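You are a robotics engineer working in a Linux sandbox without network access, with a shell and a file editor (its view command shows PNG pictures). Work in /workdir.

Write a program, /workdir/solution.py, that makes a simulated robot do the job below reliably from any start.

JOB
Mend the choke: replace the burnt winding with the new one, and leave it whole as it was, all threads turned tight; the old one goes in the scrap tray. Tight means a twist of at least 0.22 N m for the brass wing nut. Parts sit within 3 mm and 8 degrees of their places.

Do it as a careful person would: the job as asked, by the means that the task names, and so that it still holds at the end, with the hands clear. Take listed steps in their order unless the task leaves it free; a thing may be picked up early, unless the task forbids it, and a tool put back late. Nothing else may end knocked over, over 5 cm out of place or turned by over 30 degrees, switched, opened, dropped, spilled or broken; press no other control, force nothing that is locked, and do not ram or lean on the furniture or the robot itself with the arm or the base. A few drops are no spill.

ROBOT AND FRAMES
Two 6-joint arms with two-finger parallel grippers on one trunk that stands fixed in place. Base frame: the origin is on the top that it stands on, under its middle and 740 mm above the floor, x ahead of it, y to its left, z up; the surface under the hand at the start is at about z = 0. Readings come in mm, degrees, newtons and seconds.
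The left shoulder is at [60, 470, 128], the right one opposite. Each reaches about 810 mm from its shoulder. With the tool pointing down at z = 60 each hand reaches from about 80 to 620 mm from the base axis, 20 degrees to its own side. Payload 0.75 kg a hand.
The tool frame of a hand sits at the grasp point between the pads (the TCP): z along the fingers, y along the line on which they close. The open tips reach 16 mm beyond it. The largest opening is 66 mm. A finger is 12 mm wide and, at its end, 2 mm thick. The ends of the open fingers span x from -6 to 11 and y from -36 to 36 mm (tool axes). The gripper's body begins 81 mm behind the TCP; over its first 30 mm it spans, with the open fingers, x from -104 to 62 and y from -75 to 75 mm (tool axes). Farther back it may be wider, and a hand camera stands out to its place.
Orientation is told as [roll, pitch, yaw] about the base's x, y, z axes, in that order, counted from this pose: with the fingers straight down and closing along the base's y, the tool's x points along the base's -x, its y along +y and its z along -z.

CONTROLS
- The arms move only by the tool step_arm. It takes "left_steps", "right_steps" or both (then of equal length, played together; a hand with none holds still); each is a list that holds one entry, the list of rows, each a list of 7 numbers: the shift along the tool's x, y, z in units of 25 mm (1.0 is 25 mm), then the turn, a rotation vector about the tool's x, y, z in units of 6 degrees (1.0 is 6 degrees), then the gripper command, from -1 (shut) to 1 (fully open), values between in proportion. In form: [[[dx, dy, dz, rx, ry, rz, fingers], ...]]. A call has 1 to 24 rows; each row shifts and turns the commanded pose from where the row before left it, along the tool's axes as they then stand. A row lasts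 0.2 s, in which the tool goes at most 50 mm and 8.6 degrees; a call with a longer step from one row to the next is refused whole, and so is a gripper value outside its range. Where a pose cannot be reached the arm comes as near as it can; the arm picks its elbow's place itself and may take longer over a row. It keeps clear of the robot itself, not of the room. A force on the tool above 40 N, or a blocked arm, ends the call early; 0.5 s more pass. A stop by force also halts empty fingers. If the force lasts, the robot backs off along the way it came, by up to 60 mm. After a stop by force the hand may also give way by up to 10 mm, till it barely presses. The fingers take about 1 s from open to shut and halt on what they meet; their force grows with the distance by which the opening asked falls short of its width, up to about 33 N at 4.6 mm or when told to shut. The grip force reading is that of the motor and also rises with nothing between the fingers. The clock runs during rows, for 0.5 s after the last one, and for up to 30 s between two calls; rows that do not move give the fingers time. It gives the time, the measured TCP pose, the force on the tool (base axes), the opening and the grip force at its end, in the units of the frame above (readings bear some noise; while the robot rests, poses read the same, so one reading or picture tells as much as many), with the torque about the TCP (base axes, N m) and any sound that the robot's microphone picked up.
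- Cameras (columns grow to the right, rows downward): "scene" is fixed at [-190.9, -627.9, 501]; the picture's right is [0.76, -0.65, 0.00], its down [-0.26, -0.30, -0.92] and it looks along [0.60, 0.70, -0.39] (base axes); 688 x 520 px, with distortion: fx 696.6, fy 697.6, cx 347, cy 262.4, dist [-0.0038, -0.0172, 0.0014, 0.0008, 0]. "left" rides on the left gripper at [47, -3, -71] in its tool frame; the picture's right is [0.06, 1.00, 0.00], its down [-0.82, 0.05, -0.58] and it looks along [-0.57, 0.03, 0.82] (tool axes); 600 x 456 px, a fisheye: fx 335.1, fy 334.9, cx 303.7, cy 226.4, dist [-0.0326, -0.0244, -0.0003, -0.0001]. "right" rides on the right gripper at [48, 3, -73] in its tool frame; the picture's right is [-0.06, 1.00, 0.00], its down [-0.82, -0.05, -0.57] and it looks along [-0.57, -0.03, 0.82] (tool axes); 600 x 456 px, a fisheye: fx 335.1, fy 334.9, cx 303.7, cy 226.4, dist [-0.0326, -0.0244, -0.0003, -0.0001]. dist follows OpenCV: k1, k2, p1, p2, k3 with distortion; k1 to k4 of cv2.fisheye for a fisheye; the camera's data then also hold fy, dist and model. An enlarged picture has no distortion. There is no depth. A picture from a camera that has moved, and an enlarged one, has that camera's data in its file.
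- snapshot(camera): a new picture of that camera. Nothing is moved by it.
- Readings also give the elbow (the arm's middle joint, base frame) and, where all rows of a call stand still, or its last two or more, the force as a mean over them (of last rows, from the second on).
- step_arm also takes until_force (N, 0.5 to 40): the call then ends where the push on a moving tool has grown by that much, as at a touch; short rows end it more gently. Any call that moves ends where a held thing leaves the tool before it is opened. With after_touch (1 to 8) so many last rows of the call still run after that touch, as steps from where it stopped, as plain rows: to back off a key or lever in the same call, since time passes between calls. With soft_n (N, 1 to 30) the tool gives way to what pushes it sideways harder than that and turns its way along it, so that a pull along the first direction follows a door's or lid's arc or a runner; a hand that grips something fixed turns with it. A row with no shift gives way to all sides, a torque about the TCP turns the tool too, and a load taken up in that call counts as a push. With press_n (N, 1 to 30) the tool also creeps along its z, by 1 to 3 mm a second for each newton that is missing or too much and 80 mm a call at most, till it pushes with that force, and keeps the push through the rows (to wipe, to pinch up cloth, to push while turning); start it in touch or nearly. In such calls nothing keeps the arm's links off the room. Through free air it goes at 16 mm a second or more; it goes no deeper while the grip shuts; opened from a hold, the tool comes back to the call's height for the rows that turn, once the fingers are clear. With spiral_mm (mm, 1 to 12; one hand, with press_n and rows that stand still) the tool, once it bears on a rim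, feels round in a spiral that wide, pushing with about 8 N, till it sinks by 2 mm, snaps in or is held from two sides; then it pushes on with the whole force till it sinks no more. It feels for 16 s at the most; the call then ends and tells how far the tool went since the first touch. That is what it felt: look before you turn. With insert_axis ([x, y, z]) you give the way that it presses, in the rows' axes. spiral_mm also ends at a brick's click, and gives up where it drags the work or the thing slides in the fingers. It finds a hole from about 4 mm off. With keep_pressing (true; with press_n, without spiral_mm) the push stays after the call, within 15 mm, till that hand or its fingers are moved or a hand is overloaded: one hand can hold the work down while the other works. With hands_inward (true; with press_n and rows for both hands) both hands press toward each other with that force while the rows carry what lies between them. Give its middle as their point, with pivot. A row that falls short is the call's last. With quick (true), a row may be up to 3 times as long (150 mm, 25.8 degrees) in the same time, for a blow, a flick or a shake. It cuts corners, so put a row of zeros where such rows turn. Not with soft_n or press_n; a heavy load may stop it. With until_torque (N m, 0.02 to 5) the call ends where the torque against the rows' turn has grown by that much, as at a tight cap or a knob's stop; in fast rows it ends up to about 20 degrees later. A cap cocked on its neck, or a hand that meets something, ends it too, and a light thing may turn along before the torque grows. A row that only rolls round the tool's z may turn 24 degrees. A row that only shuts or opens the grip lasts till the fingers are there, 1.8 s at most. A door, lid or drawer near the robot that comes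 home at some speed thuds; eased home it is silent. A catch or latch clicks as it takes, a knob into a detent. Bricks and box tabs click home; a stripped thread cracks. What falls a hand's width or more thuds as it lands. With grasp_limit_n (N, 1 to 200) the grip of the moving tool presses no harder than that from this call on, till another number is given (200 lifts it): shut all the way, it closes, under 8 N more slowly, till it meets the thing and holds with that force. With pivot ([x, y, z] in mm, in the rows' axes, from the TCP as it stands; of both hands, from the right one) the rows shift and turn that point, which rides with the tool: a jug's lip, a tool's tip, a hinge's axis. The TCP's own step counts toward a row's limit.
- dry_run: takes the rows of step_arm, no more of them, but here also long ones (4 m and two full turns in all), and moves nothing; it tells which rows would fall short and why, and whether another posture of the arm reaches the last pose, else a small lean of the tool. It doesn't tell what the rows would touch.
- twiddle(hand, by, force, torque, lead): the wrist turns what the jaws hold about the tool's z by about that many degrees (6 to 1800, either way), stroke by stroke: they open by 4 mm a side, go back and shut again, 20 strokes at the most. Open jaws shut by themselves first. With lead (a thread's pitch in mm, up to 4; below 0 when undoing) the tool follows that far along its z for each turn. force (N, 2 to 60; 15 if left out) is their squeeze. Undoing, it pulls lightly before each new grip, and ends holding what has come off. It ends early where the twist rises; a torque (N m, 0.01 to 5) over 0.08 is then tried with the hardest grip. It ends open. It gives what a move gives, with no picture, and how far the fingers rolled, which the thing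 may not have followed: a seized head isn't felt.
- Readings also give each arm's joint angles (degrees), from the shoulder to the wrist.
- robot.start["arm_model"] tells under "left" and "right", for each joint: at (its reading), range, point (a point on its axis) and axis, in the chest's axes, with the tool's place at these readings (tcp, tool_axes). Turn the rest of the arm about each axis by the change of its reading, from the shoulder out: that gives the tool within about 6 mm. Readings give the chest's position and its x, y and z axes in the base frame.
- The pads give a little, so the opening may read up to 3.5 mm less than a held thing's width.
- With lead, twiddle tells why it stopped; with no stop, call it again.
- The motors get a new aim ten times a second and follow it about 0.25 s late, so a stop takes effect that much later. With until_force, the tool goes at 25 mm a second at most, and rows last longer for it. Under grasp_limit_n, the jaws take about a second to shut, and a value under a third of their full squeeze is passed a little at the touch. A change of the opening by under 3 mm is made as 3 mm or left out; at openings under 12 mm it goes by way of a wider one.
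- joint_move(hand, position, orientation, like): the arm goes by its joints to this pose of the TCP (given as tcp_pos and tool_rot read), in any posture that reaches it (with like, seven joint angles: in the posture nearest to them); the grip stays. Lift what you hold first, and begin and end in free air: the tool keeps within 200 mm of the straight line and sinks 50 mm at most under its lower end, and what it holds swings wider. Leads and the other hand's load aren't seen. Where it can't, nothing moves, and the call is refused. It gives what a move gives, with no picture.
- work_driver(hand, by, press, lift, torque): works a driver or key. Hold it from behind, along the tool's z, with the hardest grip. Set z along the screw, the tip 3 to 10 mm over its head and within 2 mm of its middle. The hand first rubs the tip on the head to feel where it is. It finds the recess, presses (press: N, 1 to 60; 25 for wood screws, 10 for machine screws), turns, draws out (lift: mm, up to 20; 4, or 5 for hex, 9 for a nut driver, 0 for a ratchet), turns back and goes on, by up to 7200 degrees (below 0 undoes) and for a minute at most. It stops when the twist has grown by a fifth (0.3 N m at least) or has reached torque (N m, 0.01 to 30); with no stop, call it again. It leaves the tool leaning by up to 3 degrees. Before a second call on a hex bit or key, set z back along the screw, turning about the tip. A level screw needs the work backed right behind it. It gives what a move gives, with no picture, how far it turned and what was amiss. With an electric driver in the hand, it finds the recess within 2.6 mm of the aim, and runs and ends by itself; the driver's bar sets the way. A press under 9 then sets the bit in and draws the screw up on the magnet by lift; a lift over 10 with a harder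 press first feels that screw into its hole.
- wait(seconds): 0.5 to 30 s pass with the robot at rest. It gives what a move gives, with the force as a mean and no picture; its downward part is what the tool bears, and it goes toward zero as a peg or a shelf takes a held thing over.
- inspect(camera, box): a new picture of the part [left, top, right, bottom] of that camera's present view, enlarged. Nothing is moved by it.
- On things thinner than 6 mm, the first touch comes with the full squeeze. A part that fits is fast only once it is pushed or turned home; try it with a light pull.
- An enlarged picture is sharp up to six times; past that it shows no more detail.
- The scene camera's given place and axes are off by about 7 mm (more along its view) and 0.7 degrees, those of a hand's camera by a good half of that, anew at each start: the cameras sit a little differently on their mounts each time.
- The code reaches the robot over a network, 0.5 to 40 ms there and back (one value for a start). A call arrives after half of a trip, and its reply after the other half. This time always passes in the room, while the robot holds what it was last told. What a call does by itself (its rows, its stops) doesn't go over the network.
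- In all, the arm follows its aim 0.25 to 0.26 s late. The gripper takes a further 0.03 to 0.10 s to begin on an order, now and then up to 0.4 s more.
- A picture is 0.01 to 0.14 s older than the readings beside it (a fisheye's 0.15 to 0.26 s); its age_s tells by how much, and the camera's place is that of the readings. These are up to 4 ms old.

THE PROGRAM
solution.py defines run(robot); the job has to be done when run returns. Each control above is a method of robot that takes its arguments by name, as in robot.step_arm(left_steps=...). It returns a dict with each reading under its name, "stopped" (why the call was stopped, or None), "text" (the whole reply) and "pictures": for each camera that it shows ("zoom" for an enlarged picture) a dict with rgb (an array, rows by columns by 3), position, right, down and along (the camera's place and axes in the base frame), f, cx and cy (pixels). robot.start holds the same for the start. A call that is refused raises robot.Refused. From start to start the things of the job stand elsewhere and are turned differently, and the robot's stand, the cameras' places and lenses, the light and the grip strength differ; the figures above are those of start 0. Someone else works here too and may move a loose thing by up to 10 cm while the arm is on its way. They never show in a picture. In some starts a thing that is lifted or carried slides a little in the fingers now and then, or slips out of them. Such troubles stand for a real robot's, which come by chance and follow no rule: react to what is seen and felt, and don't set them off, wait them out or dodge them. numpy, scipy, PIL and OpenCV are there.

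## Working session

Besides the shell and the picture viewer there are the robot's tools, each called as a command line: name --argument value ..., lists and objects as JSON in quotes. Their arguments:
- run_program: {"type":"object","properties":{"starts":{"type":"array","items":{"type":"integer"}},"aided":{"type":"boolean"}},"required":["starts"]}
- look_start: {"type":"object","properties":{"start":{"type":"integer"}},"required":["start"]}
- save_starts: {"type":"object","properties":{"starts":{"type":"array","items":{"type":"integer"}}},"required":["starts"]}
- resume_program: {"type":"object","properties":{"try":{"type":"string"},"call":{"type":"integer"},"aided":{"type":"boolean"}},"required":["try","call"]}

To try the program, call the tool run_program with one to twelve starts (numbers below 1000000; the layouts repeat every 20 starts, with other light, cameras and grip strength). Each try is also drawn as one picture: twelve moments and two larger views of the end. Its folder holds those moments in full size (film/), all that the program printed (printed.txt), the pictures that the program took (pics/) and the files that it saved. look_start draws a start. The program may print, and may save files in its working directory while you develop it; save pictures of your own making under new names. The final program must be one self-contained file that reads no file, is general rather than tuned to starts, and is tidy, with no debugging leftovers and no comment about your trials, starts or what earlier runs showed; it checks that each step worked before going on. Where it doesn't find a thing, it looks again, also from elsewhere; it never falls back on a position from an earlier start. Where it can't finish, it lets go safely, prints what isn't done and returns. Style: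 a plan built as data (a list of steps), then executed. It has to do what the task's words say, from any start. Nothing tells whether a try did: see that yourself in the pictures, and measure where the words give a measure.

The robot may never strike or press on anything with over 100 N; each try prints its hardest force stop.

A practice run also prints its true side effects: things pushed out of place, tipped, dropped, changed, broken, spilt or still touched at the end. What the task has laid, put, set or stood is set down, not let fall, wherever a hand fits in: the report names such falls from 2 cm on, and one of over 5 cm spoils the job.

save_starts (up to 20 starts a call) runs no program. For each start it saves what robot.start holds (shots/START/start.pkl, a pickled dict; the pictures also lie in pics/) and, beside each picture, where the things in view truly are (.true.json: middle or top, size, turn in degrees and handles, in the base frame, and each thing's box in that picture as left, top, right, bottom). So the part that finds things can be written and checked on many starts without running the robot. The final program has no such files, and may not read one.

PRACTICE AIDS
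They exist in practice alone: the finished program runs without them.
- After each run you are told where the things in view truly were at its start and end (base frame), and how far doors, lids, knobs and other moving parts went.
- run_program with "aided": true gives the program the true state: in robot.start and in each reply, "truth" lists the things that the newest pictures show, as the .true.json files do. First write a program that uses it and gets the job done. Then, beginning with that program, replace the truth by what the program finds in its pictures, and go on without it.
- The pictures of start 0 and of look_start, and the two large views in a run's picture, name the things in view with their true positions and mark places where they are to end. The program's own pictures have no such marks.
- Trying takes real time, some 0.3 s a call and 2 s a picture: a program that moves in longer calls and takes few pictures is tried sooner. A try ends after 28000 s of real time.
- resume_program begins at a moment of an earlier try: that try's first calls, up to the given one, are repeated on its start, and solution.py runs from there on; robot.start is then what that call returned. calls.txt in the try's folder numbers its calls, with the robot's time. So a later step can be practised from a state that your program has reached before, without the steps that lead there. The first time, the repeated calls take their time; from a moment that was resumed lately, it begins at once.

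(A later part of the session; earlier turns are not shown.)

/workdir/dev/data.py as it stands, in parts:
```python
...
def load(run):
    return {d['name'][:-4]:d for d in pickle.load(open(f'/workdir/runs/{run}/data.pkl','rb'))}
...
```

run_program --starts '[20,25,32,27]' --aided true

```text
start 20: the program ran to its end; ended at 188 s after 90 calls; force stops 0; side effects: none; picture: runs/011_start20/film.png
truly, at the start (base frame, mm): winding middle [320.0, 72.0, 49.0], turned -90.0 degrees; winding middle [477.0, 78.0, 23.0], turned -111.0 degrees; winding middle [320.0, -32.0, 49.0], turned -90.0 degrees; laminated iron yoke middle [320.0, 20.0, 85.0], turned -90.0 degrees; clamp bar middle [320.0, 20.0, 101.0], turned -90.0 degrees; white insulating bush middle [320.0, 106.0, 109.0], turned -90.0 degrees; white insulating bush middle [320.0, -66.0, 109.0], turned -90.0 degrees; brass wing nut middle [320.0, 106.0, 124.0], turned -90.0 degrees; brass wing nut middle [320.0, -66.0, 124.0], turned -90.0 degrees; burnt winding middle [320.0, 20.0, 49.0], turned -90.0 degrees; scrap tray top [380.0, -250.0, 4.0], turned -90.0 degrees; choke core middle [320.0, 20.0, 64.0], turned -90.0 degrees; scrap tray middle [380.0, -250.0, 16.0], turned -90.0 degrees
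truly, at the end (base frame, mm): winding middle [320.0, 72.0, 49.0], turned -90.0 degrees; winding middle [477.0, 78.0, 23.0], turned -111.0 degrees; winding middle [320.0, -32.0, 49.0], turned -90.0 degrees; laminated iron yoke middle [320.0, 20.0, 85.0], turned -90.0 degrees; clamp bar middle [320.0, 20.0, 101.0], turned -90.0 degrees; white insulating bush middle [320.0, 106.0, 109.0], turned -90.0 degrees; white insulating bush middle [320.0, -66.0, 109.0], turned -90.0 degrees; brass wing nut middle [320.0, 106.0, 124.0], turned -90.0 degrees; brass wing nut middle [320.0, -66.0, 124.0], turned -90.0 degrees; burnt winding middle [320.0, 20.0, 49.0], turned -90.0 degrees; scrap tray top [380.0, -250.0, 4.0], turned -90.0 degrees; scrap tray middle [380.0, -250.0, 16.0], turned -90.0 degrees; choke core middle [320.0, 20.0, 64.0], turned -90.0 degrees
Stopped: the tray is not to be seen.  Not done: survey, undo left nut, park left nut, park left bush, undo right nut, park right nut, park right bush, park bar, park yoke, scrap burnt winding, seat new winding, seat yoke, seat bar, seat left bush, seat left nut, run_down left nut, seat right bush, seat right nut, snug right nut, tighten left nut, tighten right nut, tighten left nut, clear
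The hands are not clear: 1.003030303030303 is not a number from -1 to 1.

start 25: the program ran to its end; ended at 461 s after 292 calls; force stops 0; side effects: none; picture: runs/011_start25/film.png
truly, at the start (base frame, mm): winding middle [270.0, 72.0, 49.0], turned -90.0 degrees; winding middle [412.0, 149.0, 23.0], turned -174.0 degrees; winding middle [270.0, -32.0, 49.0], turned -90.0 degrees; laminated iron yoke middle [270.0, 20.0, 85.0], turned -90.0 degrees; clamp bar middle [270.0, 20.0, 101.0], turned -90.0 degrees; white insulating bush middle [270.0, 106.0, 109.0], turned -90.0 degrees; white insulating bush middle [270.0, -66.0, 109.0], turned -90.0 degrees; brass wing nut middle [270.0, 106.0, 124.0], turned -90.0 degrees; brass wing nut middle [270.0, -66.0, 124.0], turned -90.0 degrees; burnt winding middle [270.0, 20.0, 49.0], turned -90.0 degrees; scrap tray top [330.0, -250.0, 4.0], turned -90.0 degrees; scrap tray middle [330.0, -250.0, 16.0], turned -90.0 degrees; choke core middle [270.0, 20.0, 64.0], turned -90.0 degrees
truly, at the end (base frame, mm): winding middle [266.0, 72.0, 49.0], turned -91.0 degrees; winding middle [412.0, 149.0, 23.0], turned -174.0 degrees; winding middle [265.0, -32.0, 49.0], turned -91.0 degrees; laminated iron yoke middle [265.0, 20.0, 85.0], turned -91.0 degrees; clamp bar middle [445.0, -20.0, 5.0], turned -91.0 degrees; white insulating bush middle [316.0, 185.0, 5.0], turned -89.0 degrees; white insulating bush middle [368.0, -55.0, 5.0], turned -90.0 degrees; brass wing nut middle [198.0, 179.0, 10.0], turned 81.0 degrees; brass wing nut middle [190.0, -138.0, 10.0], turned 87.0 degrees; burnt winding middle [265.0, 20.0, 49.0], turned -91.0 degrees; choke core middle [265.0, 20.0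, 64.0], turned -91.0 degrees; scrap tray middle [330.0, -250.0, 16.0], turned -90.0 degrees
Stopped: the right hand finds no way.  Not done: park yoke, scrap burnt winding, seat new winding, seat yoke, seat bar, seat left bush, seat left nut, run_down left nut, seat right bush, seat right nut, snug right nut, tighten left nut, tighten right nut, tighten left nut, clear
The hands are not clear: the right hand finds no way.

start 32: the program ran to its end; ended at 254 s after 150 calls; force stops 0; side effects: ch core was pushed out of place; picture: runs/011_start32/film.png
truly, at the start (base frame, mm): winding middle [370.0, 22.0, 49.0], turned -90.0 degrees; winding middle [418.0, 120.0, 23.0], turned 171.0 degrees; winding middle [370.0, -82.0, 49.0], turned -90.0 degrees; laminated iron yoke middle [370.0, -30.0, 85.0], turned -90.0 degrees; clamp bar middle [370.0, -30.0, 101.0], turned -90.0 degrees; white insulating bush middle [370.0, 56.0, 109.0], turned -90.0 degrees; white insulating bush middle [370.0, -116.0, 109.0], turned -90.0 degrees; brass wing nut middle [370.0, 56.0, 124.0], turned -90.0 degrees; brass wing nut middle [370.0, -116.0, 124.0], turned -90.0 degrees; burnt winding middle [370.0, -30.0, 49.0], turned -90.0 degrees; scrap tray top [430.0, -300.0, 4.0], turned -90.0 degrees; choke core middle [370.0, -30.0, 64.0], turned -90.0 degrees; scrap tray middle [430.0, -300.0, 16.0], turned -90.0 degrees
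truly, at the end (base frame, mm): winding middle [313.0, 107.0, 49.0], turned -77.0 degrees; winding middle [418.0, 120.0, 23.0], turned 171.0 degrees; winding middle [336.0, 5.0, 49.0], turned -77.0 degrees; laminated iron yoke middle [325.0, 57.0, 85.0], turned -77.0 degrees; clamp bar middle [325.0, 57.0, 101.0], turned -77.0 degrees; white insulating bush middle [305.0, 140.0, 110.0], turned -77.0 degrees; white insulating bush middle [343.0, -27.0, 109.0], turned -77.0 degrees; brass wing nut middle [306.0, 141.0, 127.0], turned 67.0 degrees; brass wing nut middle [343.0, -27.0, 124.0], turned -77.0 degrees; burnt winding middle [325.0, 56.0, 49.0], turned -77.0 degrees; scrap tray top [430.0, -300.0, 4.0], turned -90.0 degrees; scrap tray middle [430.0, -300.0, 16.0], turned -90.0 degrees; choke core middle [325.0, 57.0, 64.0], turned -77.0 degrees
Stopped: the left nut has slipped out.  Not done: park left nut, park left bush, undo right nut, park right nut, park right bush, park bar, park yoke, scrap burnt winding, seat new winding, seat yoke, seat bar, seat left bush, seat left nut, run_down left nut, seat right bush, seat right nut, snug right nut, tighten left nut, tighten right nut, tighten left nut, clear

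start 27: the program ran to its end; ended at 1113 s after 701 calls; force stops 0; side effects: none; picture: runs/011_start27/film.png
truly, at the start (base frame, mm): winding middle [370.0, 122.0, 49.0], turned -90.0 degrees; winding middle [411.0, 247.0, 23.0], turned -162.0 degrees; winding middle [370.0, 18.0, 49.0], turned -90.0 degrees; laminated iron yoke middle [370.0, 70.0, 85.0], turned -90.0 degrees; clamp bar middle [370.0, 70.0, 101.0], turned -90.0 degrees; white insulating bush middle [370.0, 156.0, 109.0], turned -90.0 degrees; white insulating bush middle [370.0, -16.0, 109.0], turned -90.0 degrees; brass wing nut middle [370.0, 156.0, 124.0], turned -90.0 degrees; brass wing nut middle [370.0, -16.0, 124.0], turned -90.0 degrees; burnt winding middle [370.0, 70.0, 49.0], turned -90.0 degrees; scrap tray top [430.0, -200.0, 4.0], turned -90.0 degrees; choke core middle [370.0, 70.0, 64.0], turned -90.0 degrees; scrap tray middle [430.0, -200.0, 16.0], turned -90.0 degrees
truly, at the end (base frame, mm): winding middle [366.0, 107.0, 49.0], turned -89.0 degrees; winding middle [368.0, 55.0, 49.0], turned -89.0 degrees; winding middle [368.0, 3.0, 49.0], turned -89.0 degrees; laminated iron yoke middle [367.0, 55.0, 85.0], turned -89.0 degrees; clamp bar middle [367.0, 55.0, 107.0], turned -89.0 degrees; white insulating bush middle [365.0, 142.0, 107.0], turned -89.0 degrees; white insulating bush middle [268.0, 78.0, 5.0], turned -88.0 degrees; brass wing nut middle [365.0, 141.0, 122.0], turned -10.0 degrees; brass wing nut middle [311.0, -100.0, 10.0], turned -89.0 degrees; burnt winding middle [429.0, -200.0, 27.0], turned -90.0 degrees; scrap tray top [430.0, -200.0, 4.0], turned -90.0 degrees; scrap tray middle [430.0, -200.0, 16.0],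 turned -90.0 degrees; choke core middle [367.0, 55.0, 64.0], turned -89.0 degrees
Stopped: the choke is not seen at its place.  Not done: run_down left nut, seat right bush, seat right nut, snug right nut, tighten left nut, tighten right nut, tighten left nut, clear
```

```bash
cd /workdir; grep -v drive runs/011_start20/log.txt | cut -c1-150 | head -50; echo ======; grep -v drive runs/011_start25/log.txt | cut -c1-170 | tail -32
```

```text
STEP survey call 0 t 0
mount 0.96 [ 1.24  1.83 -1.24  0.1   0.03 -0.2 ]
mount 0.96 [-2.34 -0.08  1.39  0.4   0.15  0.13]
    candidate 0.83 299.12 0.65 [307.86  -6.77  10.39] -90.61
choke at [307.86  -6.77   0.  ] -90.61
  locate 0.87 88.38 [-0.44  0.16  0.08 -0.17 -0.08  0.07]
  locate 0.74 147.28 [ 2.19  5.33 -0.74  1.67 -0.01  1.61]
  locate 0.72 181.72 [ 3.3   1.25 -0.19  0.41  0.7  -0.23]
    candidate 0.78 34.56 0.28 [ 364.54 -278.     -0.63] -90.30
    candidate 0.67 38.45 0.21 [ 339.25 -251.49   -0.31] -1.69
    candidate 0.67 39.36 0.26 [ 339.7  -253.03   -0.53] 179.55
    candidate 0.33 75.72 0.36 [ 386.59 -220.83    2.83] 178.82
    candidate 0.78 47.99 0.65 [469.96  50.34  -3.27] -113.86
    candidate 0.21 72.50 0.33 [ 390.74 -219.05    0.97] -156.56
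    candidate 0.17 67.54 0.29 [ 413.66 -222.54   -0.44] -54.27
  found new winding [0.68 0.55] 317.12 o001.jpg err [ 0.4 -0.9 -0.7] ttilt 0 at [465.7  48.5  -0.7] yaw -112.4 tilt 0.5
  locate 0.78 172.05 [ 1.    0.07 -0.44 -0.16 -0.08 -0.23]
    candidate 0.78 39.69 0.45 [ 363.57 -277.78    0.42] -90.91
    candidate 0.77 39.69 0.45 [ 363.66 -277.93    0.34] -90.92
    candidate 0.54 50.15 0.45 [ 339.78 -253.     -0.34] 179.34
    candidate 0.44 49.30 0.34 [ 379.36 -252.59    0.4 ] 179.93
  locate 0.74 194.37 [-2.65 -0.01 -1.9  -0.15 -0.21  0.1 ]
  locate 0.80 186.74 [ 0.57  0.34  1.37 -0.34 -0.08  0.24]
  locate 0.78 178.16 [-0.86  0.04 -0.24  0.   -0.28  0.02]
  locate 0.74 179.87 [ 0.33  0.27  0.55 -0.01  0.14 -0.06]
  locate 0.72 189.52 [-0.13 -0.64 -0.15 -0.1   0.18  0.03]
  locate 0.82 159.85 [ 0.04  1.35 -1.43  0.11 -0.37 -0.05]
    candidate 0.79 48.22 0.44 [ 363.88 -277.35    0.16] -90.71
    candidate 0.79 48.21 0.44 [ 364.28 -277.91   -0.4 ] -90.74
    candidate 0.46 57.73 0.49 [ 337.6  -251.94    2.23] 179.46
    candidate 0.76 47.27 0.45 [ 363.62 -278.21    0.43] -90.99
  locate 0.73 141.96 [ 0.14 -0.35  0.05  0.06  0.02  0.02]
    candidate 0.86 38.73 0.24 [ 363.11 -275.09   -0.87] -90.34
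    candidate 0.76 35.24 0.35 [ 336.86 -249.24    2.37] -1.10
    candidate 0.43 31.38 0.34 [ 334.07 -259.44    1.23] -132.06
  locate 0.70 167.26 [-0.53 -0.72 -0.52  0.1   0.17 -0.01]
  locate 0.81 123.90 [ 2.83  1.16  1.3  -0.14  0.28  0.03]
  locate 0.76 166.21 [-0.91 -0.74  0.57  0.17  0.26  0.14]
    candidate 0.75 66.54 0.40 [ 362.9  -278.3     1.37] -91.08
    candidate 0.45 65.32 0.25 [ 382.15 -253.92   -2.55] -0.88
    candidate 0.24 43.12 0.29 [ 364.45 -350.34    1.37] -88.11
    candidate 0.45 65.37 0.25 [ 381.8  -253.54   -1.63] 179.15
  locate 0.75 65.80 [-0.07  0.44  1.26  0.2   0.08  0.05]
  locate 0.75 106.87 [-0.94 -1.36  0.49 -0.21  0.16  0.02]
  locate 0.71 136.21 [-0.65  0.67  0.02 -0.16 -0.4   0.11]
  locate 0.73 89.60 [ 0.82 -0.2   0.83  0.06  0.19 -0.15]
    candidate 0.83 84.83 0.38 [ 364.48 -277.77    0.39] -90.84
    candidate 0.54 62.82 0.38 [ 340.75 -251.78   -2.59] 179.15
    candidate 0.55 62.80 0.39 [ 340.78 -251.73   -2.78] -0.97
    candidate 0.17 71.17 0.47 [ 403.55 -284.64   -0.44] -36.76
======
  see bar 0.90 201.32 [ 0.   -0.06 -0.04 -0.02 -0.15  0.08] o046.jpg err [-0.1  0.  -0.5] ttilt 0 at [283.2  33.8  96. ] yaw -91.8 tilt 0.2
  locate 0.79 176.06 [ 0.21  0.15 -0.04 -0.01  0.01 -0.  ]
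  see bar 0.87 211.22 [ 0.04  0.04  0.07 -0.02  0.04  0.01] o047.jpg err [-0.  -0.  -0.5] ttilt 0 at [283.3  33.8  96. ] yaw -91.8 tilt 0.1
  shut 19.60
  locate 0.86 53.62 [-0.22  0.03  0.63  0.03 -0.02  0.06]
  see bar 0.95 206.91 [-0.07 -0.16  0.29  0.05 -0.15 -0.  ] o048.jpg err [-0.5  0.5 -0.6] ttilt 0 at [282.8  33.3 132.9] yaw -91.8 tilt 0.1 held [-0.17 -0.05  0.54 -0.03 
  locate 0.88 28.95 [-1.35  1.5   0.91  0.14  0.23 -0.07]
  see bar 0.90 207.19 [ 0.15  0.    0.04 -0.02 -0.09  0.01] o049.jpg err [-0.5 -3.4  0.1] ttilt 1 at [461.1 -13.2  50.6] yaw -92.1 tilt 0.8 held [-0.04 -0.05  0.59 -0.05 
  lowered -1.00 [ 0.74  1.17  1.17  0.3  -0.23 -0.  ]
  lowered -1.00 [ 1.81  2.23  1.1   0.65 -0.53 -0.04]
  locate 0.84 7.95 [-0.47  0.14  0.88 -0.02  0.1  -0.05]
  see bar 0.84 209.06 [ 0.35 -0.05 -3.23 -0.16 -0.6   0.12] o050.jpg err [-0.1 -3.4 -1.2] ttilt 0 at [462.6 -12.2  -0.7] yaw -91.7 tilt 0.6
STEP park yoke call 290 t 457.5
move yoke left [280. 300.   0.] -91.86
AGAIN the right hand finds no way
AGAIN the right hand finds no way
AGAIN the right hand finds no way
AGAIN the right hand finds no way
AGAIN the right hand finds no way
AGAIN the right hand finds no way
AGAIN the right hand finds no way
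AGAIN the right hand finds no way
STEP clear call 291 t 459.1
AGAIN the right hand finds no way
AGAIN the right hand finds no way
AGAIN the right hand finds no way
AGAIN the right hand finds no way
AGAIN the right hand finds no way
AGAIN the right hand finds no way
AGAIN the right hand finds no way
AGAIN the right hand finds no way
END call 292 t 460.8
```

```bash
cd /workdir; grep -v -e drive -e candidate runs/011_start32/log.txt | cut -c1-210 | sed -n 10,100p
```

```text
  locate 0.72 152.73 [ 0.9   0.37 -0.54  0.02  0.17  0.16]
  locate 0.77 189.99 [ 0.14  0.81  0.35 -0.42 -0.04  0.12]
  found new winding [0.71 0.56] 304.26 o002.jpg err [0.4 1.3 0.3] ttilt 0 at [404.5 110.5   0.3] yaw 169.8 tilt 1.9
  locate 0.75 190.08 [-0.2   0.48 -0.35 -0.   -0.13  0.08]
STEP undo left nut call 21 t 40.4
  locate 0.71 468.65 [ 1.89 -0.02  1.34  0.14  0.49 -0.11]
  see left nut 0.71 159.91 [ 0.08 -0.68  0.89 -0.41  0.19  0.02] o003.jpg err [-0.6 -0.1  0.6] ttilt 0 at [353.1  46.2 114.9] yaw -92.0 tilt 0.5
  locate 0.73 206.49 [-0.58 -0.2  -0.04  0.14 -0.1  -0.04]
  see left nut 0.75 49.71 [-0.18  0.78 -0.58  0.16  0.02 -0.17] o004.jpg err [0.1 0.1 0. ] ttilt 0 at [353.9  46.3 114.3] yaw -92.2 tilt 0.3
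  stroke -180.00 -179.59 50.59 32.80 [ 0.24  0.08 -0.08] 114.81
  locate 0.71 247.29 [ 0.13 -0.04 -0.   -0.04  0.05  0.1 ]
  see left nut 0.79 64.56 [ 0.18 -0.05  0.15 -0.31 -0.31 -0.08] o005.jpg err [0.1 0.2 0.7] ttilt 0 at [353.9  46.5 115. ] yaw 87.3 tilt 0.5
  stroke -180.00 -179.21 50.00 32.80 [-0.09 -0.15 -0.02] 115.46
  locate 0.71 241.50 [ 0.01  0.11 -0.17 -0.08 -0.   -0.01]
  see left nut 0.79 65.45 [ 0.03  0.18  0.18  0.35  0.15 -0.54] o006.jpg err [0.3 0.1 0.3] ttilt 0 at [354.1  46.4 115.6] yaw -94.0 tilt 0.8
  stroke -180.00 -179.58 48.81 32.80 [-0.16 -0.15 -0.02] 116.14
  locate 0.70 242.92 [0.09 0.12 0.17 0.   0.02 0.01]
  see left nut 0.82 65.59 [ 0.02 -0.06  0.02 -0.17 -0.3  -0.73] o007.jpg err [0.3 0.1 0.9] ttilt 0 at [354.2  46.5 116.2] yaw 84.8 tilt 1.1
  stroke -180.00 -179.81 47.71 32.80 [-0.06 -0.12 -0.05] 116.66
  locate 0.72 241.74 [ 0.13  0.04 -0.03  0.04  0.02 -0.1 ]
  see left nut 0.81 66.55 [ 0.03  0.01  0.05  0.2  -0.09 -0.62] o008.jpg err [0.2 0.1 0.4] ttilt 0 at [354.2  46.4 116.7] yaw -96.0 tilt 1.2
  stroke -180.00 -179.48 46.69 32.80 [ 0.05 -0.07 -0.07] 117.21
  locate 0.74 233.70 [ 0.09 -0.12 -0.4  -0.15 -0.02  0.02]
  see left nut 0.80 66.56 [-0.03 -0.09  0.3  -0.05 -0.1  -0.41] o009.jpg err [0.3 0.  1.2] ttilt 0 at [354.2  46.4 117.5] yaw 83.1 tilt 1.3
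  stroke -180.00 -179.90 45.99 32.80 [ 0.23  0.06 -0.11] 118.00
  pull 0.46
  locate 0.74 218.76 [-1.4   0.67  0.36  0.03  0.1   0.41]
  see left nut 0.83 65.41 [-0.09 -0.52 -0.44 -0.1  -0.   -0.08] o010.jpg err [-0.2  0.1  0.3] ttilt 0 at [353.7  46.5 117.6] yaw -97.1 tilt 1.2
  stroke -180.00 -179.51 45.80 32.80 [-0.31 -0.23 -0.01] 118.06
  pull 2.27
STEP park left nut call 66 t 118.8
move left nut left [280. 120.   0.] 82.42
  locate 0.72 460.58 [-4.64  2.33 -0.28 -0.05 -0.09  1.42]
  see left nut 0.73 151.56 [-0.11 -0.13  9.66  1.5  -0.52 -0.97] o011.jpg err [-1.3  0.4  1.2] ttilt 0 at [353.5  45.7 118.5] yaw 82.1 tilt 0.4 held [-1.25 -0.11  9.82  0.32 -1.44 -0.93]
  !! 73 step_arm stopped in row 12 (left hand): the held thing left the tool; the commanded pose is now the measured one | t: 129.5 left joints allow a turn about the tool's z of: [220.0, -120.0] stopped in row
AGAIN the left hand was stopped
AGAIN the left nut has slipped out
  locate 0.17 191.90 [-0.86  0.01 -0.05 -0.04 -0.08  0.6 ]
choke at [323.91   7.41   0.  ] -79.90
  locate 0.73 126.70 [ 0.62 -0.56  1.04  0.25  0.25  0.04]
  locate 0.63 166.75 [ 6.18 -1.04  1.8  -0.1  -0.29 -1.24]
  found left nut [0.22 0.22 0.18 0.35 0.35 0.22 0.24 0.2  0.72 0.72 0.72 0.72] 192.49 o012.jpg err [0.4 1.4 1.2] ttilt 0 at [309.1  93.4 118.5] yaw 70.1 tilt 0.7
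move left nut left [280. 180.   0.] 70.08
  locate 0.73 232.71 [ 1.12 -0.15 -0.4   0.26  0.05  0.07]
  see left nut 0.69 162.97 [-1.09 -1.03 -0.33 -0.75  0.26 -0.46] o013.jpg err [1.  0.1 0.9] ttilt 0 at [309.7  92.1 118.2] yaw 69.6 tilt 0.4
  locate 0.73 254.46 [ 0.2   0.28 -0.   -0.04  0.09 -0.11]
  see left nut 0.78 179.10 [-0.12  0.19 -0.26 -0.19  0.08  0.26] o014.jpg err [0.7 0.1 0.6] ttilt 0 at [309.5  92.  117.9] yaw 69.9 tilt 0.6
  shut 32.80
  locate 0.72 191.95 [-2.    1.52  0.31  0.11  0.04  0.38]
  see left nut 0.77 156.23 [ 0.36  0.02  6.47 -0.32  1.26  0.47] o015.jpg err [-1.6  0.1 -0.1] ttilt 0 at [308.8  92.5 117.2] yaw 69.1 tilt 0.9 held [ 0.57  0.17  5.79 -0.37  1.35  0.27]
  !! 102 step_arm stopped in row 4 (left hand): the held thing left the tool; the commanded pose is now the measured one | t: 180.9 left joints allow a turn about the tool's z of: [30.0, -320.0] stopped in row 
AGAIN the left hand was stopped
AGAIN the left nut has slipped out
  locate 0.68 157.59 [-0.67 -0.38 -0.85 -0.2  -0.12  0.31]
  locate 0.72 152.24 [ 0.12  0.58 -1.42 -0.15  0.05 -0.06]
  found left nut [0.41 0.41 0.36 0.37 0.33 0.35 0.27 0.22 0.38 0.7  0.7  0.7 ] 188.67 o016.jpg err [-0.7  1.   3.2] ttilt 0 at [308.6  93.3 120.5] yaw 69.5 tilt 0.5
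move left nut left [280. 180.   0.] 69.49
  locate 0.74 485.99 [ 0.21  1.85  1.55 -0.41 -0.08 -0.09]
  see left nut 0.72 163.68 [-1.7  -0.65 -2.04  0.59 -0.19 -0.05] o017.jpg err [-0.5 -0.9  1.2] ttilt 0 at [308.6  91.6 118.5] yaw 69.4 tilt 1.0
  locate 0.74 478.72 [-0.14 -0.21 -0.55  0.1  -0.01 -0.05]
  see left nut 0.70 178.39 [ 0.17  0.05 -0.12  0.25  0.18 -0.22] o018.jpg err [-0.4 -0.7  1. ] ttilt 0 at [308.6  91.7 118.3] yaw 69.2 tilt 1.1
  shut 32.80
  locate 0.75 496.40 [-1.42  1.66 -0.16  0.16  0.08  0.35]
  see left nut 0.71 152.59 [-1.08 -0.06  5.94  0.58 -1.38 -0.19] o019.jpg err [-0.5 -0.3  1. ] ttilt 0 at [308.6  92.1 118.3] yaw 69.2 tilt 0.7 held [-0.95 -0.14  6.78  0.58 -1.3   0.05]
  !! 124 step_arm stopped in row 4 (left hand): the held thing left the tool; the commanded pose is now the measured one | t: 214.1 left joints allow a turn about the tool's z of: [210.0, -140.0] stopped in row
AGAIN the left hand was stopped
AGAIN the left nut has slipped out
  locate 0.71 161.10 [-1.12  0.31 -0.16  0.08  0.04  0.47]
  locate 0.73 151.69 [ 0.02  0.19 -0.1   0.03 -0.    0.06]
  found left nut [0.41 0.41 0.37 0.37 0.34 0.35 0.22 0.34 0.39 0.72 0.72 0.72] 190.99 o020.jpg err [0.1 1.1 3.2] ttilt 0 at [308.4  93.6 120.5] yaw 68.9 tilt 0.6
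move left nut left [280. 180.   0.] 68.91
  locate 0.76 484.55 [-0.06  1.39  0.5  -0.23 -0.05  0.04]
  see left nut 0.75 162.55 [-1.66 -0.85 -1.56  0.85  0.07 -0.23] o021.jpg err [ 0.5 -0.7  1.6] ttilt 0 at [308.6  91.7 118.9] yaw 68.7 tilt 1.1
  locate 0.74 460.38 [-0.12  0.03 -0.04  0.09  0.02 -0.01]
  see left nut 0.71 179.07 [ 0.15  0.14 -0.19  0.02 -0.27  0.22] o022.jpg err [ 0.4 -0.6  1.4] ttilt 0 at [308.5  91.9 118.7] yaw 68.9 tilt 1.2
  shut 32.80
  locate 0.74 497.40 [-1.59  1.65  0.05  0.15  0.04  0.44]
  see left nut 0.72 155.05 [-0.89  0.14  4.85  0.78 -1.6  -0.02] o023.jpg err [-0.1 -0.6  1.2] ttilt 0 at [308.5  92.1 118.5] yaw 68.7 tilt 0.6 held [-1.07 -0.2   5.57  0.78 -1.5   0.12]
  !! 146 step_arm stopped in row 11 (left hand): the held thing left the tool; the commanded pose is now the measured one | t: 247.3 left joints allow a turn about the tool's z of: [200.0, -140.0] stopped in ro
AGAIN the left hand was stopped
AGAIN the left nut has slipped out
STEP clear call 147 t 248.8
END call 150 t 254.1
```

```bash
cd /workdir; awk '/STEP seat new winding/,/STEP zz/' runs/011_start27/log.txt | grep -v -e drive -e candidate | sed 's/held.*//' | cut -c1-170 | head -150
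```

```text
STEP seat new winding call 400 t 655.0
move new winding left [378.92  75.37  26.  ] -93.00
  locate 0.77 42.62 [ 0.7   0.29 -0.57  0.03 -0.07 -0.1 ]
  see new winding 0.82 391.69 [-8.66  7.14 -2.97  0.53  0.13 -2.17] o067.jpg err [-0.1 -0.9 -0.9] ttilt 0 at [439.  245.8  -0.9] yaw -167.3 tilt 0.2
  locate 0.81 66.61 [-0.27 -0.85 -0.74 -0.04 -0.12 -0.07]
  see new winding 0.82 404.08 [-0.45 -0.14  0.57  0.06 -0.09  0.04] o068.jpg err [ 0.3 -0.6 -0.3] ttilt 0 at [439.4 246.1  -0.3] yaw -167.2 tilt 0.3
  locate 0.82 78.54 [-0.38 -0.27 -0.07 -0.04 -0.09  0.02]
  see new winding 0.78 432.38 [-0.13 -0.08  0.11 -0.02 -0.04  0.03] o069.jpg err [ 0.5 -0.4 -0.2] ttilt 0 at [439.5 246.2  -0.2] yaw -167.2 tilt 0.3
  shut 45.70
  locate 0.82 35.76 [-0.01  0.    0.12  0.03 -0.02 -0.08]
  see new winding 0.78 395.44 [-0.11 -0.3   0.03  0.09  0.17 -0.02] o070.jpg err [ 0.2 -0.2 -0.2] ttilt 0 at [439.3 246.5  13.8] yaw -167.2 tilt 0.2 
  locate 0.83 187.77 [ 0.15  0.26  0.24 -0.13  0.13 -0.02]
  see new winding 0.76 396.77 [ 0.05 -0.01 -0.12 -0.01 -0.   -0.05] o071.jpg err [-0.1 -0.4  0.1] ttilt 0 at [379.9  74.9  81.1] yaw -93.0 tilt 0.4 
  line up [ 1.02 -0.51  2.1  -0.07 -0.36  0.03]
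  locate 0.86 191.35 [ 0.52  0.09 -0.07 -0.07 -0.07 -0.01]
  see new winding 0.76 395.51 [-0.03  0.    0.11 -0.03  0.04  0.01] o072.jpg err [ 0.3  0.  -0.2] ttilt 0 at [379.3  75.4  77.8] yaw -93.0 tilt 0.1 
  line up [ 0.36  0.03 -1.24  0.09 -0.07  0.01]
  lowered 67.00 [-0.48  0.71 40.52  0.16  0.09  0.06]
  lowered 26.00 [ 0.14 -0.09  0.18 -0.07  0.15 -0.27]
  locate 0.85 323.12 [-0.22 -0.04  0.19  0.08 -0.08  0.02]
  see new winding 0.81 343.47 [ 0.24  0.16 -0.12  0.18 -0.09  0.07] o073.jpg err [ 0.4 -0.1  0.1] ttilt 0 at [379.4  75.1  26.1] yaw -93.3 tilt 0.2
STEP seat yoke call 436 t 707.0
move yoke left [378.92  75.37  74.  ] -93.00
  locate 0.89 28.11 [-0.25 -0.26 -0.93 -0.06  0.07  0.02]
  see yoke 0.89 198.52 [ 0.03 -1.22  0.88  0.04 -0.05  0.17] o074.jpg err [ 0.5 -0.5 -0.5] ttilt 0 at [203.9 134.3  -0.5] yaw -92.7 tilt 0.2
  locate 0.92 6.99 [-0.27  0.01 -0.86  0.    0.06  0.  ]
  see yoke 0.90 198.48 [ 0.06  0.02 -0.03 -0.    0.02 -0.05] o075.jpg err [ 0.5 -0.6 -0.6] ttilt 0 at [203.9 134.2  -0.6] yaw -92.8 tilt 0.2
  shut 23.80
  locate 0.90 21.00 [-0.36 -0.03 -0.41 -0.07  0.04  0.06]
  see yoke 0.91 198.36 [-0.14  0.07 -0.02  0.01  0.03 -0.05] o076.jpg err [-0.1 -0.8 -0.5] ttilt 0 at [204.3 134.   14.5] yaw -92.8 tilt 0.3 
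  locate 0.79 107.80 [-0.05  0.51  0.16 -0.22  0.05  0.07]
  see yoke 0.86 199.17 [-0.01  0.02 -0.25  0.02  0.3   0.03] o077.jpg err [-0.4 -0.3 -0.2] ttilt 0 at [379.7  76.   92.8] yaw -92.9 tilt 0.5 
  line up [ 0.78  0.63  5.78  0.1  -0.45  0.08]
  locate 0.83 105.30 [-0.22  0.11  0.13  0.01 -0.07 -0.02]
  see yoke 0.87 197.99 [ 0.01  0.    0.27 -0.14 -0.34 -0.05] o078.jpg err [-0.  -0.8  0.3] ttilt 1 at [378.9  75.5  85.3] yaw -93.1 tilt 0.3 
  line up [-0.02  0.1  -1.72 -0.28  0.04 -0.09]
  lowered 74.00 [ 0.05 -0.4  -0.13  0.09 -0.01 -0.05]
  locate 0.82 248.34 [ 0.17 -0.14 -0.01  0.27 -0.06 -0.01]
  see yoke 0.77 198.16 [-0.21 -0.21 -0.09  0.15  0.01  0.03] o079.jpg err [-0.1 -0.2 -0.2] ttilt 0 at [378.8  75.2  73.8] yaw -93.0 tilt 0.2
STEP seat bar call 467 t 744.5
move bar left [378.92  75.37  96.  ] -93.00
  locate 0.72 81.43 [-0.56 -0.34 -1.36  0.02 -0.03  0.03]
  see bar 0.93 211.54 [-0.78  0.21  0.06 -0.04  0.14  0.33] o080.jpg err [ 0.6 -0.4  1.2] ttilt 0 at [490.9  75.2   1.7] yaw -92.5 tilt 0.2
  locate 0.71 62.39 [ 0.05 -0.25 -0.21  0.02 -0.04 -0.01]
  see bar 0.92 217.70 [ 0.    0.21  0.06 -0.02 -0.03  0.03] o081.jpg err [ 0.8 -0.3  1.2] ttilt 0 at [491.1  75.2   1.7] yaw -92.4 tilt 0.2
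  shut 19.40
  locate 0.74 78.43 [-0.11 -0.02 -0.34  0.05 -0.04 -0.01]
  see bar 0.91 199.82 [ 0.05 -0.27  0.02  0.04  0.12  0.05] o082.jpg err [0.9 0.2 2.1] ttilt 0 at [491.2  74.8  14.6] yaw -92.5 tilt 0.3 
  locate 0.86 54.71 [-0.69  0.71 -0.16  0.01 -0.06 -0.13]
  see bar 0.89 199.89 [ 0.08  0.01 -0.16 -0.03  0.06 -0.01] o083.jpg err [ 1.2 -0.5  2.1] ttilt 0 at [378.9  72.9 133.6] yaw -93.0 tilt 0.4 
  line up [-0.01 -2.51  1.64 -0.31 -0.22 -0.03]
  locate 0.88 52.82 [ 0.86 -0.04  1.07 -0.26  0.13  0.1 ]
  see bar 0.90 197.88 [ 0.11 -0.01  0.17  0.01 -0.15 -0.01] o084.jpg err [-0.3 -0.1  0.9] ttilt 0 at [377.6  75.4 131.4] yaw -93.0 tilt 0.1 
  line up [-1.27  0.01 -0.57 -0.02 -0.1  -0.04]
  locate 0.84 56.91 [ 0.24  0.1   0.39 -0.09  0.23  0.11]
  see bar 0.88 199.82 [-0.14  0.01 -0.22 -0.    0.2  -0.  ] o085.jpg err [-0.2 -0.   1.3] ttilt 0 at [378.7  75.4 131.8] yaw -93.1 tilt 0.2 
  line up [-0.19 -0.   -0.25  0.23 -0.04 -0.07]
  lowered 120.00 [-0.14 -0.54 25.09 -0.12 -0.07 -0.04]
  lowered 120.00 [ 0.31  0.69 21.38  0.2  -0.01  0.01]
  lowered 96.00 [ 0.16 -0.39  2.42 -0.17  0.01  0.05]
  lowered 96.00 [ 0.21 -0.36  0.77 -0.23 -0.1   0.05]
  lowered 96.00 [ 0.21 -0.36  0.86 -0.23 -0.1   0.05]
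  locate 0.82 178.21 [ 0.33 -0.09  0.99  0.15 -0.06 -0.02]
  see bar 0.89 203.86 [-0.05 -0.18 -0.76  0.02  0.31  0.24] o086.jpg err [ 0.  -0.3 -0.3] ttilt 0 at [378.9  75.1  96.2] yaw -92.7 tilt 0.2
STEP seat left bush call 511 t 796.4
move left bush left [383.42 161.25 105.  ] -93.00
  locate 0.83 73.00 [-0.56 -0.35 -0.32  0.19 -0.15 -0.05]
  see left bush 0.79 88.60 [-0.56 -0.34  0.56 -0.01 -0.01  0.  ] o087.jpg err [ 0.8 -0.8 -0.9] ttilt 0 at [280.2 165.5  -0.4] yaw -92.9 tilt 0.2
  locate 0.79 53.75 [-0.11 -0.06  0.13  0.11 -0.04  0.06]
  see left bush 0.82 91.36 [-0.   -0.   -0.1  -0.01 -0.07 -0.  ] o088.jpg err [ 0.8 -0.8 -1. ] ttilt 0 at [280.2 165.5  -0.5] yaw -92.9 tilt 0.3
  shut 14.80
  locate 0.75 72.09 [-1.06  0.34  1.33  0.07 -0.09  0.18]
  see left bush 0.78 54.78 [-0.22 -0.02 -0.07  0.11  0.09  0.  ] o089.jpg err [ 2.  -0.2 -1.1] ttilt 0 at [281.4 165.   12.4] yaw -93.0 tilt 0.6 
  locate 0.71 342.56 [ 1.54  0.44 -1.54 -0.48  0.02 -0.19]
  see left bush 0.86 54.76 [-0.01 -0.01 -0.   -0.08  0.05  0.  ] o090.jpg err [-0.5 -0.7  1. ] ttilt 0 at [383.  161.7 133.5] yaw -92.7 tilt 0.4 
  line up [-0.41  0.45  1.48  0.42 -0.14  0.29]
  locate 0.73 306.32 [ 0.03 -0.09 -0.43 -0.11  0.04 -0.17]
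  see left bush 0.88 54.76 [-0.01  0.    0.01  0.    0.   -0.  ] o091.jpg err [ 0.2 -0.1  0.4] ttilt 0 at [383.6 161.2 132.9] yaw -93.0 tilt 0.3 
  line up [ 0.17 -0.05  0.88  0.25 -0.22 -0.02]
  lowered 120.00 [ 0.32 -0.17 13.41  0.02  0.09  0.03]
  lowered 105.00 [ 0.45  0.03  0.54 -0.12 -0.13  0.11]
  lowered 105.00 [ 0.45 -0.1   0.59 -0.19 -0.16  0.12]
  locate 0.65 567.04 [-0.37 -0.33  0.39  0.31 -0.08  0.1 ]
  see left bush 0.62 80.65 [-0.09  0.13 -0.44 -0.03 -0.12 -0.  ] o092.jpg err [-0.4  0.  -0.3] ttilt 0 at [384.  161.2 105.2] yaw -92.9 tilt 0.3
STEP seat left nut call 540 t 829.6
move left nut left [383.42 161.25 120.5 ] -93.00
  locate 0.91 12.26 [-0.22 -0.07 -0.28 -0.01  0.02  0.02]
  see left nut 0.75 162.48 [ 0.21  0.11 -0.88  0.03  0.1  -0.2 ] o093.jpg err [-0.5 -0.8  0.8] ttilt 0 at [340.5 239.6   1.1] yaw 74.6 tilt 0.3
  locate 0.90 24.49 [ 0.14  0.42 -0.42  0.01 -0.01  0.03]
  see left nut 0.75 178.52 [ 0.42 -0.11 -0.16  0.36 -0.12  0.09] o094.jpg err [-0.3 -0.4  0.6] ttilt 0 at [340.7 239.9   0.9] yaw 74.7 tilt 0.7
  shut 32.80
  locate 0.88 7.00 [-0.11  0.01 -0.16  0.02 -0.   -0.05]
  see left nut 0.78 165.08 [-0.08 -0.97  0.69  0.38  0.31  0.02] o095.jpg err [ 0.8 -0.7 -0.3] ttilt 0 at [339.7 239.7  14. ] yaw 74.6 tilt 1.1 
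  locate 0.73 416.26 [-0.62  0.55 -0.34 -0.04 -0.16  0.14]
  see left nut 0.77 168.22 [ 0.11 -0.   -0.21  0.33 -0.31 -0.06] o096.jpg err [1.2 0.2 0.3] ttilt 1 at [383.5 160.5 132.6] yaw -93.1 tilt 0.6 
  line up [ 0.1  -0.72  0.64  0.36  0.5  -0.1 ]
  locate 0.73 414.08 [-0.01  0.1   0.03 -0.02  0.03  0.03]
  see left nut 0.77 167.97 [ 0.03 -0.   -0.03 -0.02 -0.06 -0.02] o097.jpg err [1.2 0.1 1. ] ttilt 1 at [383.6 161.4 131.3] yaw -93.1 tilt 0.2 
  line up [ 0.2   0.13 -0.69  0.04  0.16 -0.11]
  lowered 120.50 [ 0.52 -0.25  0.47 -0.02 -0.06 -0.05]
  locate 0.72 435.74 [ 0.07  0.18  0.14  0.11 -0.12  0.11]
  see left nut 0.74 163.82 [-0.39  0.34  0.62  0.13  0.26  0.09] o098.jpg err [0.9 0.1 1.3] ttilt 0 at [384.4 161.4 121.6] yaw -92.9 tilt 0.3
STEP run_down left nut call 569 t 868.1
  locate 0.77 420.34 [ 0.27  0.3   0.49  0.03  0.03 -0.12]
  see left nut 0.75 161.89 [ 0.45 -1.31 -0.48 -0.81 -0.07 -0.07] o099.jpg err [-0.3 -0.4  0.8] ttilt 0 at [383.  161.  121.1] yaw -93.0 tilt 0.7
  stroke 180.00 179.43 -133.83 32.80 [0.06 0.14 0.06] 120.64
  locate 0.81 219.98 [-0.4  -0.36 -0.89 -0.09 -0.06  0.17]
  see left nut 0.83 63.36 [ 0.19 -0.05  0.41  0.18  0.13 -1.22] o100.jpg err [-0.2 -0.2  0.7] ttilt 0 at [383.1 161.2 121. ] yaw 86.3 tilt 0.8
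  stroke 180.00 179.60 -134.62 32.80 [-0.07 -0.11  0.1 ] 120.55
  locate 0.82 225.49 [-0.08 -0.19 -0.07 -0.03  0.    0.04]
  see left nut 0.83 63.58 [-0.01  0.08  0.07 -0.07  0.29  0.31] o101.jpg err [-0.1 -0.2  1.3] ttilt 0 at [383.2 161.2 120.6] yaw -93.0 tilt 0.9
  stroke 180.00 179.36 -133.72 32.80 [-0.06  0.06  0.09] 120.12
  locate 0.82 219.56 [ 0.03  0.17 -0.07  0.03 -0.01  0.06]
  see left nut 0.84 64.36 [ 0.06  0.15  0.23  0.16 -0.07 -0.35] o102.jpg err [-0.2 -0.2  1.1] ttilt 0 at [383.  161.2 120.4] yaw 87.3 tilt 1.1
  stroke 180.00 179.31 -133.53 32.80 [0.01 0.11 0.08] 119.86
  locate 0.82 222.55 [-0.1  -0.01 -0.16 -0.03 -0.01  0.04]
  see left nut 0.82 64.02 [-0.02  0.02  0.03 -0.08 -0.02 -0.95] o103.jpg err [-0.2  0.9  1.6] ttilt 0 at [383.  161.3 119.9] yaw -92.9 tilt 1.2
  stroke 180.00 179.10 -133.00 32.80 [-0.36 -0.12  0.08] 119.39
  locate 0.82 222.59 [-0.06  0.04 -0.09 -0.03  0.01  0.07]
  see left nut 0.82 63.81 [-0.04 -0.1  -0.17 -0.05  0.1  -0.05] o104.jpg err [-0.1  0.9  0.9] ttilt 0 at [383.1 161.2 119.2] yaw 87.9 tilt 1.1
  stroke 180.00 179.51 -132.70 32.80 [-0.14 -0.07  0.06] 118.72
  locate 0.81 225.24 [-0.11 -0.05  0.12 -0.01 -0.05  0.05]
  see left nut 0.81 63.65 [ 0.03  0.03 -0.04 -0.08 -0.08 -0.23] o105.jpg err [-0.1  0.8  1.4] ttilt 0 at [383.1 161.2 118.7] yaw -91.8 tilt 1.2
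  stroke 180.00 179.53 -133.11 32.80 [-0.22 -0.03  0.01] 118.17
  locate 0.80 228.73 [ 0.02  0.3  -0.12 -0.09 -0.04 -0.03]
  see left nut 0.83 63.50 [-0.08 -0.06 -0.06 -0.08 -0.17 -0.18] o106.jpg err [-0.   0.7  0.8] ttilt 0 at [383.2 161.1 118.1] yaw 88.5 tilt 1.2
  stroke 180.00 179.51 -132.82 32.80 [0.05 0.1  0.09] 117.61
  locate 0.81 235.47 [ 0.16 -0.28  0.69  0.13  0.1  -0.1 ]
  see left nut 0.83 63.15 [-0.18 -0.16 -0.34 -0.06 -0.15 -0.39] o107.jpg err [-0.2  0.9  1. ] ttilt 0 at [383.  161.3 117.3] yaw -91.4 tilt 1.4
  stroke 180.00 179.28 -131.80 32.80 [-0.07 -0.03  0.08] 116.78
  locate 0.79 241.67 [-0.06 -0.06  0.13 -0.02 -0.01  0.04]
  see left nut 0.82 64.52 [-0.11 -0.1  -0.19 -0.    0.04  0.11] o108.jpg err [0.9 0.8 0.3] ttilt 0 at [383.1 161.2 116.6] yaw 89.4 tilt 1.7
  stroke 180.00 179.39 -131.69 32.80 [0.15 0.11 0.08] 116.09
  locate 0.78 243.97 [ 0.    0.24 -0.26  0.06 -0.01 -0.03]
  see left nut 0.82 64.26 [-0.08 -0.21  0.43 -0.28  0.13 -0.  ] o109.jpg err [0.7 0.9 1.2] ttilt 0 at [382.9 161.3 116.5] yaw -90.0 tilt 2.7
  stroke 180.00 179.35 -130.56 32.80 [0.   0.08 0.07] 116.02
  locate 0.77 246.93 [-0.38 -0.33  0.26 -0.    0.12 -0.01]
  see left nut 0.83 64.87 [-0.13  0.34  0.12  0.09  0.01  0.07] o110.jpg err [0.4 0.7 0.8] ttilt 0 at [382.5 161.1 116.1] yaw 90.8 tilt 4.2
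  stroke 180.00 179.89 -130.19 32.80 [0.2  0.1  0.03] 115.65
  locate 0.80 232.95 [ 0.13  0.15  0.17 -0.04 -0.04  0.09]
  see left nut 0.81 64.42 [ 0.08 -0.31  0.53 -0.05 -0.25 -0.21] o111.jpg err [ 0.1 -0.3  1.8] ttilt 0 at [382.2 161.  116.2] yaw -89.3 tilt 7.0
  stroke 180.00 179.47 -130.17 32.80 [-0.24 -0.01  0.06] 115.69
  locate 0.79 243.36 [-0.13  0.22  0.15  0.06  0.05  0.04]
  see left nut 0.75 65.27 [-0.09  0.8   1.09  0.05  0.11 -0.51] o112.jpg err [-0.7 -0.5  2.3] ttilt 0 at [381.5 160.9 116.8] yaw 90.9 tilt 11.8
  stroke 180.00 179.49 -129.90 32.80 [0.06 0.14 0.08] 116.30
  locate 0.78 239.08 [-0.04 -0.16 -0.02  0.04 -0.01  0.1 ]
  see left nut 0.62 72.59 [ 0.02 -1.67  2.9  -0.82  0.08 -0.27] o113.jpg err [-2.  -0.7  5.3] ttilt 0 at [380.  160.9 119.2] yaw -88.5 tilt 20.3
  stroke 180.00 179.77 -129.48 32.80 [0.25 0.07 0.07] 118.71
  locate 0.80 224.05 [-0.51  0.22 -0.83 -0.01 -0.05  0.07]
  see left nut 0.45 83.06 [-0.67  0.87  0.64  0.41 -0.23 -0.98] o114.jpg err [-3.6 -1.4  4.4] ttilt 0 at [379.4 160.3 119.3] yaw 91.6 tilt 34.3
```

```bash
cd /workdir; cat > dev/track.py <<'E'
import sys,pickle
for run in sys.argv[1:]:
    D=pickle.load(open(f'/workdir/runs/{run}/data.pkl','rb')); last=None; out=[]
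    for d in D:
        c=[t for t in d['truth'] or [] if t['name']=='choke core']
        if c:
            k=(int(c[0]['centre'][0]),int(c[0]['centre'][1]),int(c[0]['yaw']))
            if k!=last: out.append(f"{d['name'][1:4]} {d['part'].replace(' ','_')}{k}".replace(', ',','))
            last=k
    print(run,'; '.join(out))
E
python3 dev/track.py 011_start27 011_start25;  awk '/STEP undo right/,/STEP park right nut/' runs/011_start27/log.txt | sed 's/bias.*F \[/F [/' | cut -c1-170 | sed -n 20,62p
```

```text
011_start27 001 new_winding(370,70,-90); 010 left_nut(369,70,-89); 011 left_nut(368,71,-89); 014 left_nut(367,71,-88); 015 left_nut(367,72,-88); 016 left_nut(366,72,-88); 036 right_nut(366,71,-88); 103 left_nut(366,72,-88); 114 left_nut(365,72,-88)
011_start25 001 tray(270,20,-90); 014 left_nut(269,21,-90); 015 left_nut(269,21,-89); 016 left_nut(268,22,-89); 033 right_nut(267,21,-89); 034 right_nut(267,21,-90); 035 right_nut(266,21,-90); 036 right_nut(266,20,-90); 037 right_nut(265,20,-91)
  locate 0.73 229.62 [-0.08 -0.05  0.06  0.04 -0.12 -0.01]
  see right nut 0.83 66.99 [ 0.1   0.19  0.08 -0.04 -0.03  0.94] o029.jpg err [-1.3  0.1  0.5] ttilt 0 at [374.  -10.4 116.8] yaw -93.5 tilt 0.9
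  stroke -180.00 -179.15 -122.28 32.80 [ 0.23 -0.05 -0.06] 117.33
  locate 0.71 219.89 [ 0.01 -0.27 -0.33  0.14 -0.07 -0.1 ]
  see right nut 0.82 69.39 [ 0.18 -0.05 -0.06 -0.04  0.04  0.26] o030.jpg err [-1.2  0.3  1. ] ttilt 0 at [374.  -10.2 117.3] yaw 85.9 tilt 0.9
  stroke -180.00 -179.50 -123.08 32.80 [ 0.1  -0.03 -0.06] 117.77
  locate 0.72 217.83 [-0.09 -0.16  0.06  0.05 -0.02  0.1 ]
  see right nut 0.81 67.64 [-0.03 -0.22  0.53 -0.12  0.12  0.65] o031.jpg err [-1.4  0.3  1. ] ttilt 0 at [373.8 -10.2 118.3] yaw -94.0 tilt 1.0
  stroke -180.00 -179.40 -122.40 32.80 [ 0.19  0.   -0.08] 118.80
   drive r t=403 mv [0.1 0.  5. ] miss [ 0.07  0.1  -4.84 -0.51  0.36 -0.  ] dq [ 0.    0.68 -0.32 -0.    0.27  0.01] F [6.2, 8.2, 0.1] 
  pull 0.15
  locate 0.71 212.54 [-0.16  0.21 -0.54  0.04 -0.05  0.04]
  see right nut 0.79 68.02 [-0.23 -0.12 -0.1   0.09 -0.03  0.57] o032.jpg err [-1.3  0.1  1.4] ttilt 0 at [374.  -10.4 118.7] yaw 86.0 tilt 1.1
   drive r t=409 mv [ 0.6 -0.1  0.2] miss [ 0.99 -0.3  -4.38 -0.41  0.05 -0.15] dq [-0.03  0.41  0.08 -0.2  -0.14  0.09] F [9.0, 10.9, 2.8] 
   drive r t=411 mv [-1.   0.3  4.4] miss [ 0.36  1.   -2.67  0.03  0.12  0.18] dq [-0.01  0.35 -0.13  0.11 -0.17 -0.18] F [3.4, 5.3, -0.7] 
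   drive r t=412 mv [-0.4 -1.   2.7] miss [-0.45 -0.07 -2.6  -0.27  0.32 -0.17] dq [-0.    0.3  -0.05  0.11  0.15  0.18] F [4.7, 6.9, 0.8] 
  stroke -180.00 -179.87 -122.97 32.80 [ 0.33 -0.16 -0.03] 119.20
   drive r t=417 mv [0.1 0.  5. ] miss [ 0.08  0.02 -4.89 -0.39  0.26 -0.02] dq [ 0.    0.42  0.16 -0.02 -0.11  0.01] F [0.9, 1.8, -1.8] 
  pull 0.11
  locate 0.72 210.84 [ 0.08 -0.14 -0.25  0.01 -0.05 -0.09]
  see right nut 0.80 67.81 [ 0.02  0.05  0.19  0.11 -0.21 -0.18] o033.jpg err [-1.2  0.1  1.1] ttilt 0 at [374.  -10.4 119.4] yaw -94.3 tilt 1.0
   drive r t=423 mv [-0.3  0.1 -0.3] miss [-0.4  -0.62  1.27 -0.05  0.08  0.06] dq [-0.02 -0.1  -0.05  0.04  0.25 -0.06] F [-7.4, -11.3, -5.7] 
  stroke -180.00 -179.61 -122.62 32.80 [ 0.11 -0.09 -0.05] 119.88
   drive r t=428 mv [0.1 0.  5. ] miss [ 0.17  0.2  -4.82 -0.54  0.36 -0.  ] dq [ 0.01  0.76 -0.47 -0.02  0.36  0.02] F [7.4, 9.9, 0.1] 
  pull 0.17
  locate 0.73 207.02 [-0.16 -0.24  0.13 -0.08  0.07 -0.02]
  see right nut 0.80 64.28 [ 0.1  -0.05 -0.3  -0.07  0.02  0.31] o034.jpg err [-1.2  0.2  1.3] ttilt 0 at [374.1 -10.3 119.6] yaw 85.6 tilt 0.9
   drive r t=434 mv [-1.3 -1.  -7.8] miss [-0.46 -0.03  0.81 -0.    0.01 -0.04] dq [ 0.03 -0.06 -0.04  0.01  0.11  0.08] F [-7.7, -11.0, -4.9] 
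  stroke -180.00 -179.60 -122.39 32.80 [-0.03  0.18 -0.02] 120.08
   drive r t=439 mv [0.1 0.  5. ] miss [-0.01 -0.01 -4.83 -0.44  0.31 -0.01] dq [ 0.    0.48  0.03 -0.    0.02  0.02] F [-9.7, -12.9, -9.4] 
  pull 0.16
  locate 0.72 209.21 [-0.21 -0.33 -1.82 -0.02 -0.01 -0.21]
  see right nut 0.80 67.62 [-0.21 -0.05 -0.75 -0.01  0.07  0.58] o035.jpg err [-0.3  0.4  0. ] ttilt 0 at [374.  -10.1 119.3] yaw -94.2 tilt 0.9
   drive r t=445 mv [-1.8 -0.6 -2.7] miss [ 0.33  0.19  0.83  0.16 -0.04  0.1 ] dq [-0.04 -0.03 -0.1   0.06 -0.02 -0.14] F [4.7, 7.4, 1.2] 
  stroke -180.00 -179.50 -122.58 32.80 [-0.15  0.16 -0.02] 119.83
   drive r t=450 mv [0.1 0.  5. ] miss [ 0.05  0.12 -4.83 -0.43  0.32  0.03] dq [-0.    0.55 -0.09  0.01  0.07 -0.02] F [6.0, 10.6, 1.0] 
  pull 0.16
  locate 0.72 207.91 [ 0.14  0.17  1.01  0.2  -0.07 -0.19]
  see right nut 0.80 67.23 [-0.13 -0.02  1.34 -0.07 -0.12  1.11] o036.jpg err [-0.2 -0.7  1.9] ttilt 0 at [374.1 -10.3 121.2] yaw 86.4 tilt 0.8
   drive r t=456 mv [-0.5  0.  -1.6] miss [ 0.04 -0.79  0.63 -0.13 -0.03 -0.11] dq [-0.02 -0.1   0.06 -0.1   0.12  0.08] F [-6.9, -10.1, -6.9] 
  stroke -180.00 -179.73 -123.11 32.80 [ 0.3  -0.09 -0.02] 121.67
   drive r t=461 mv [0.1 0.  5. ] miss [ 0.24 -0.2   1.85  0.05 -0.05 -0.03] dq [-0.03  0.02 -0.39 -0.01  0.3   0.01] F [-1.2, -0.9, -0.7] 
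  pull 6.85
```

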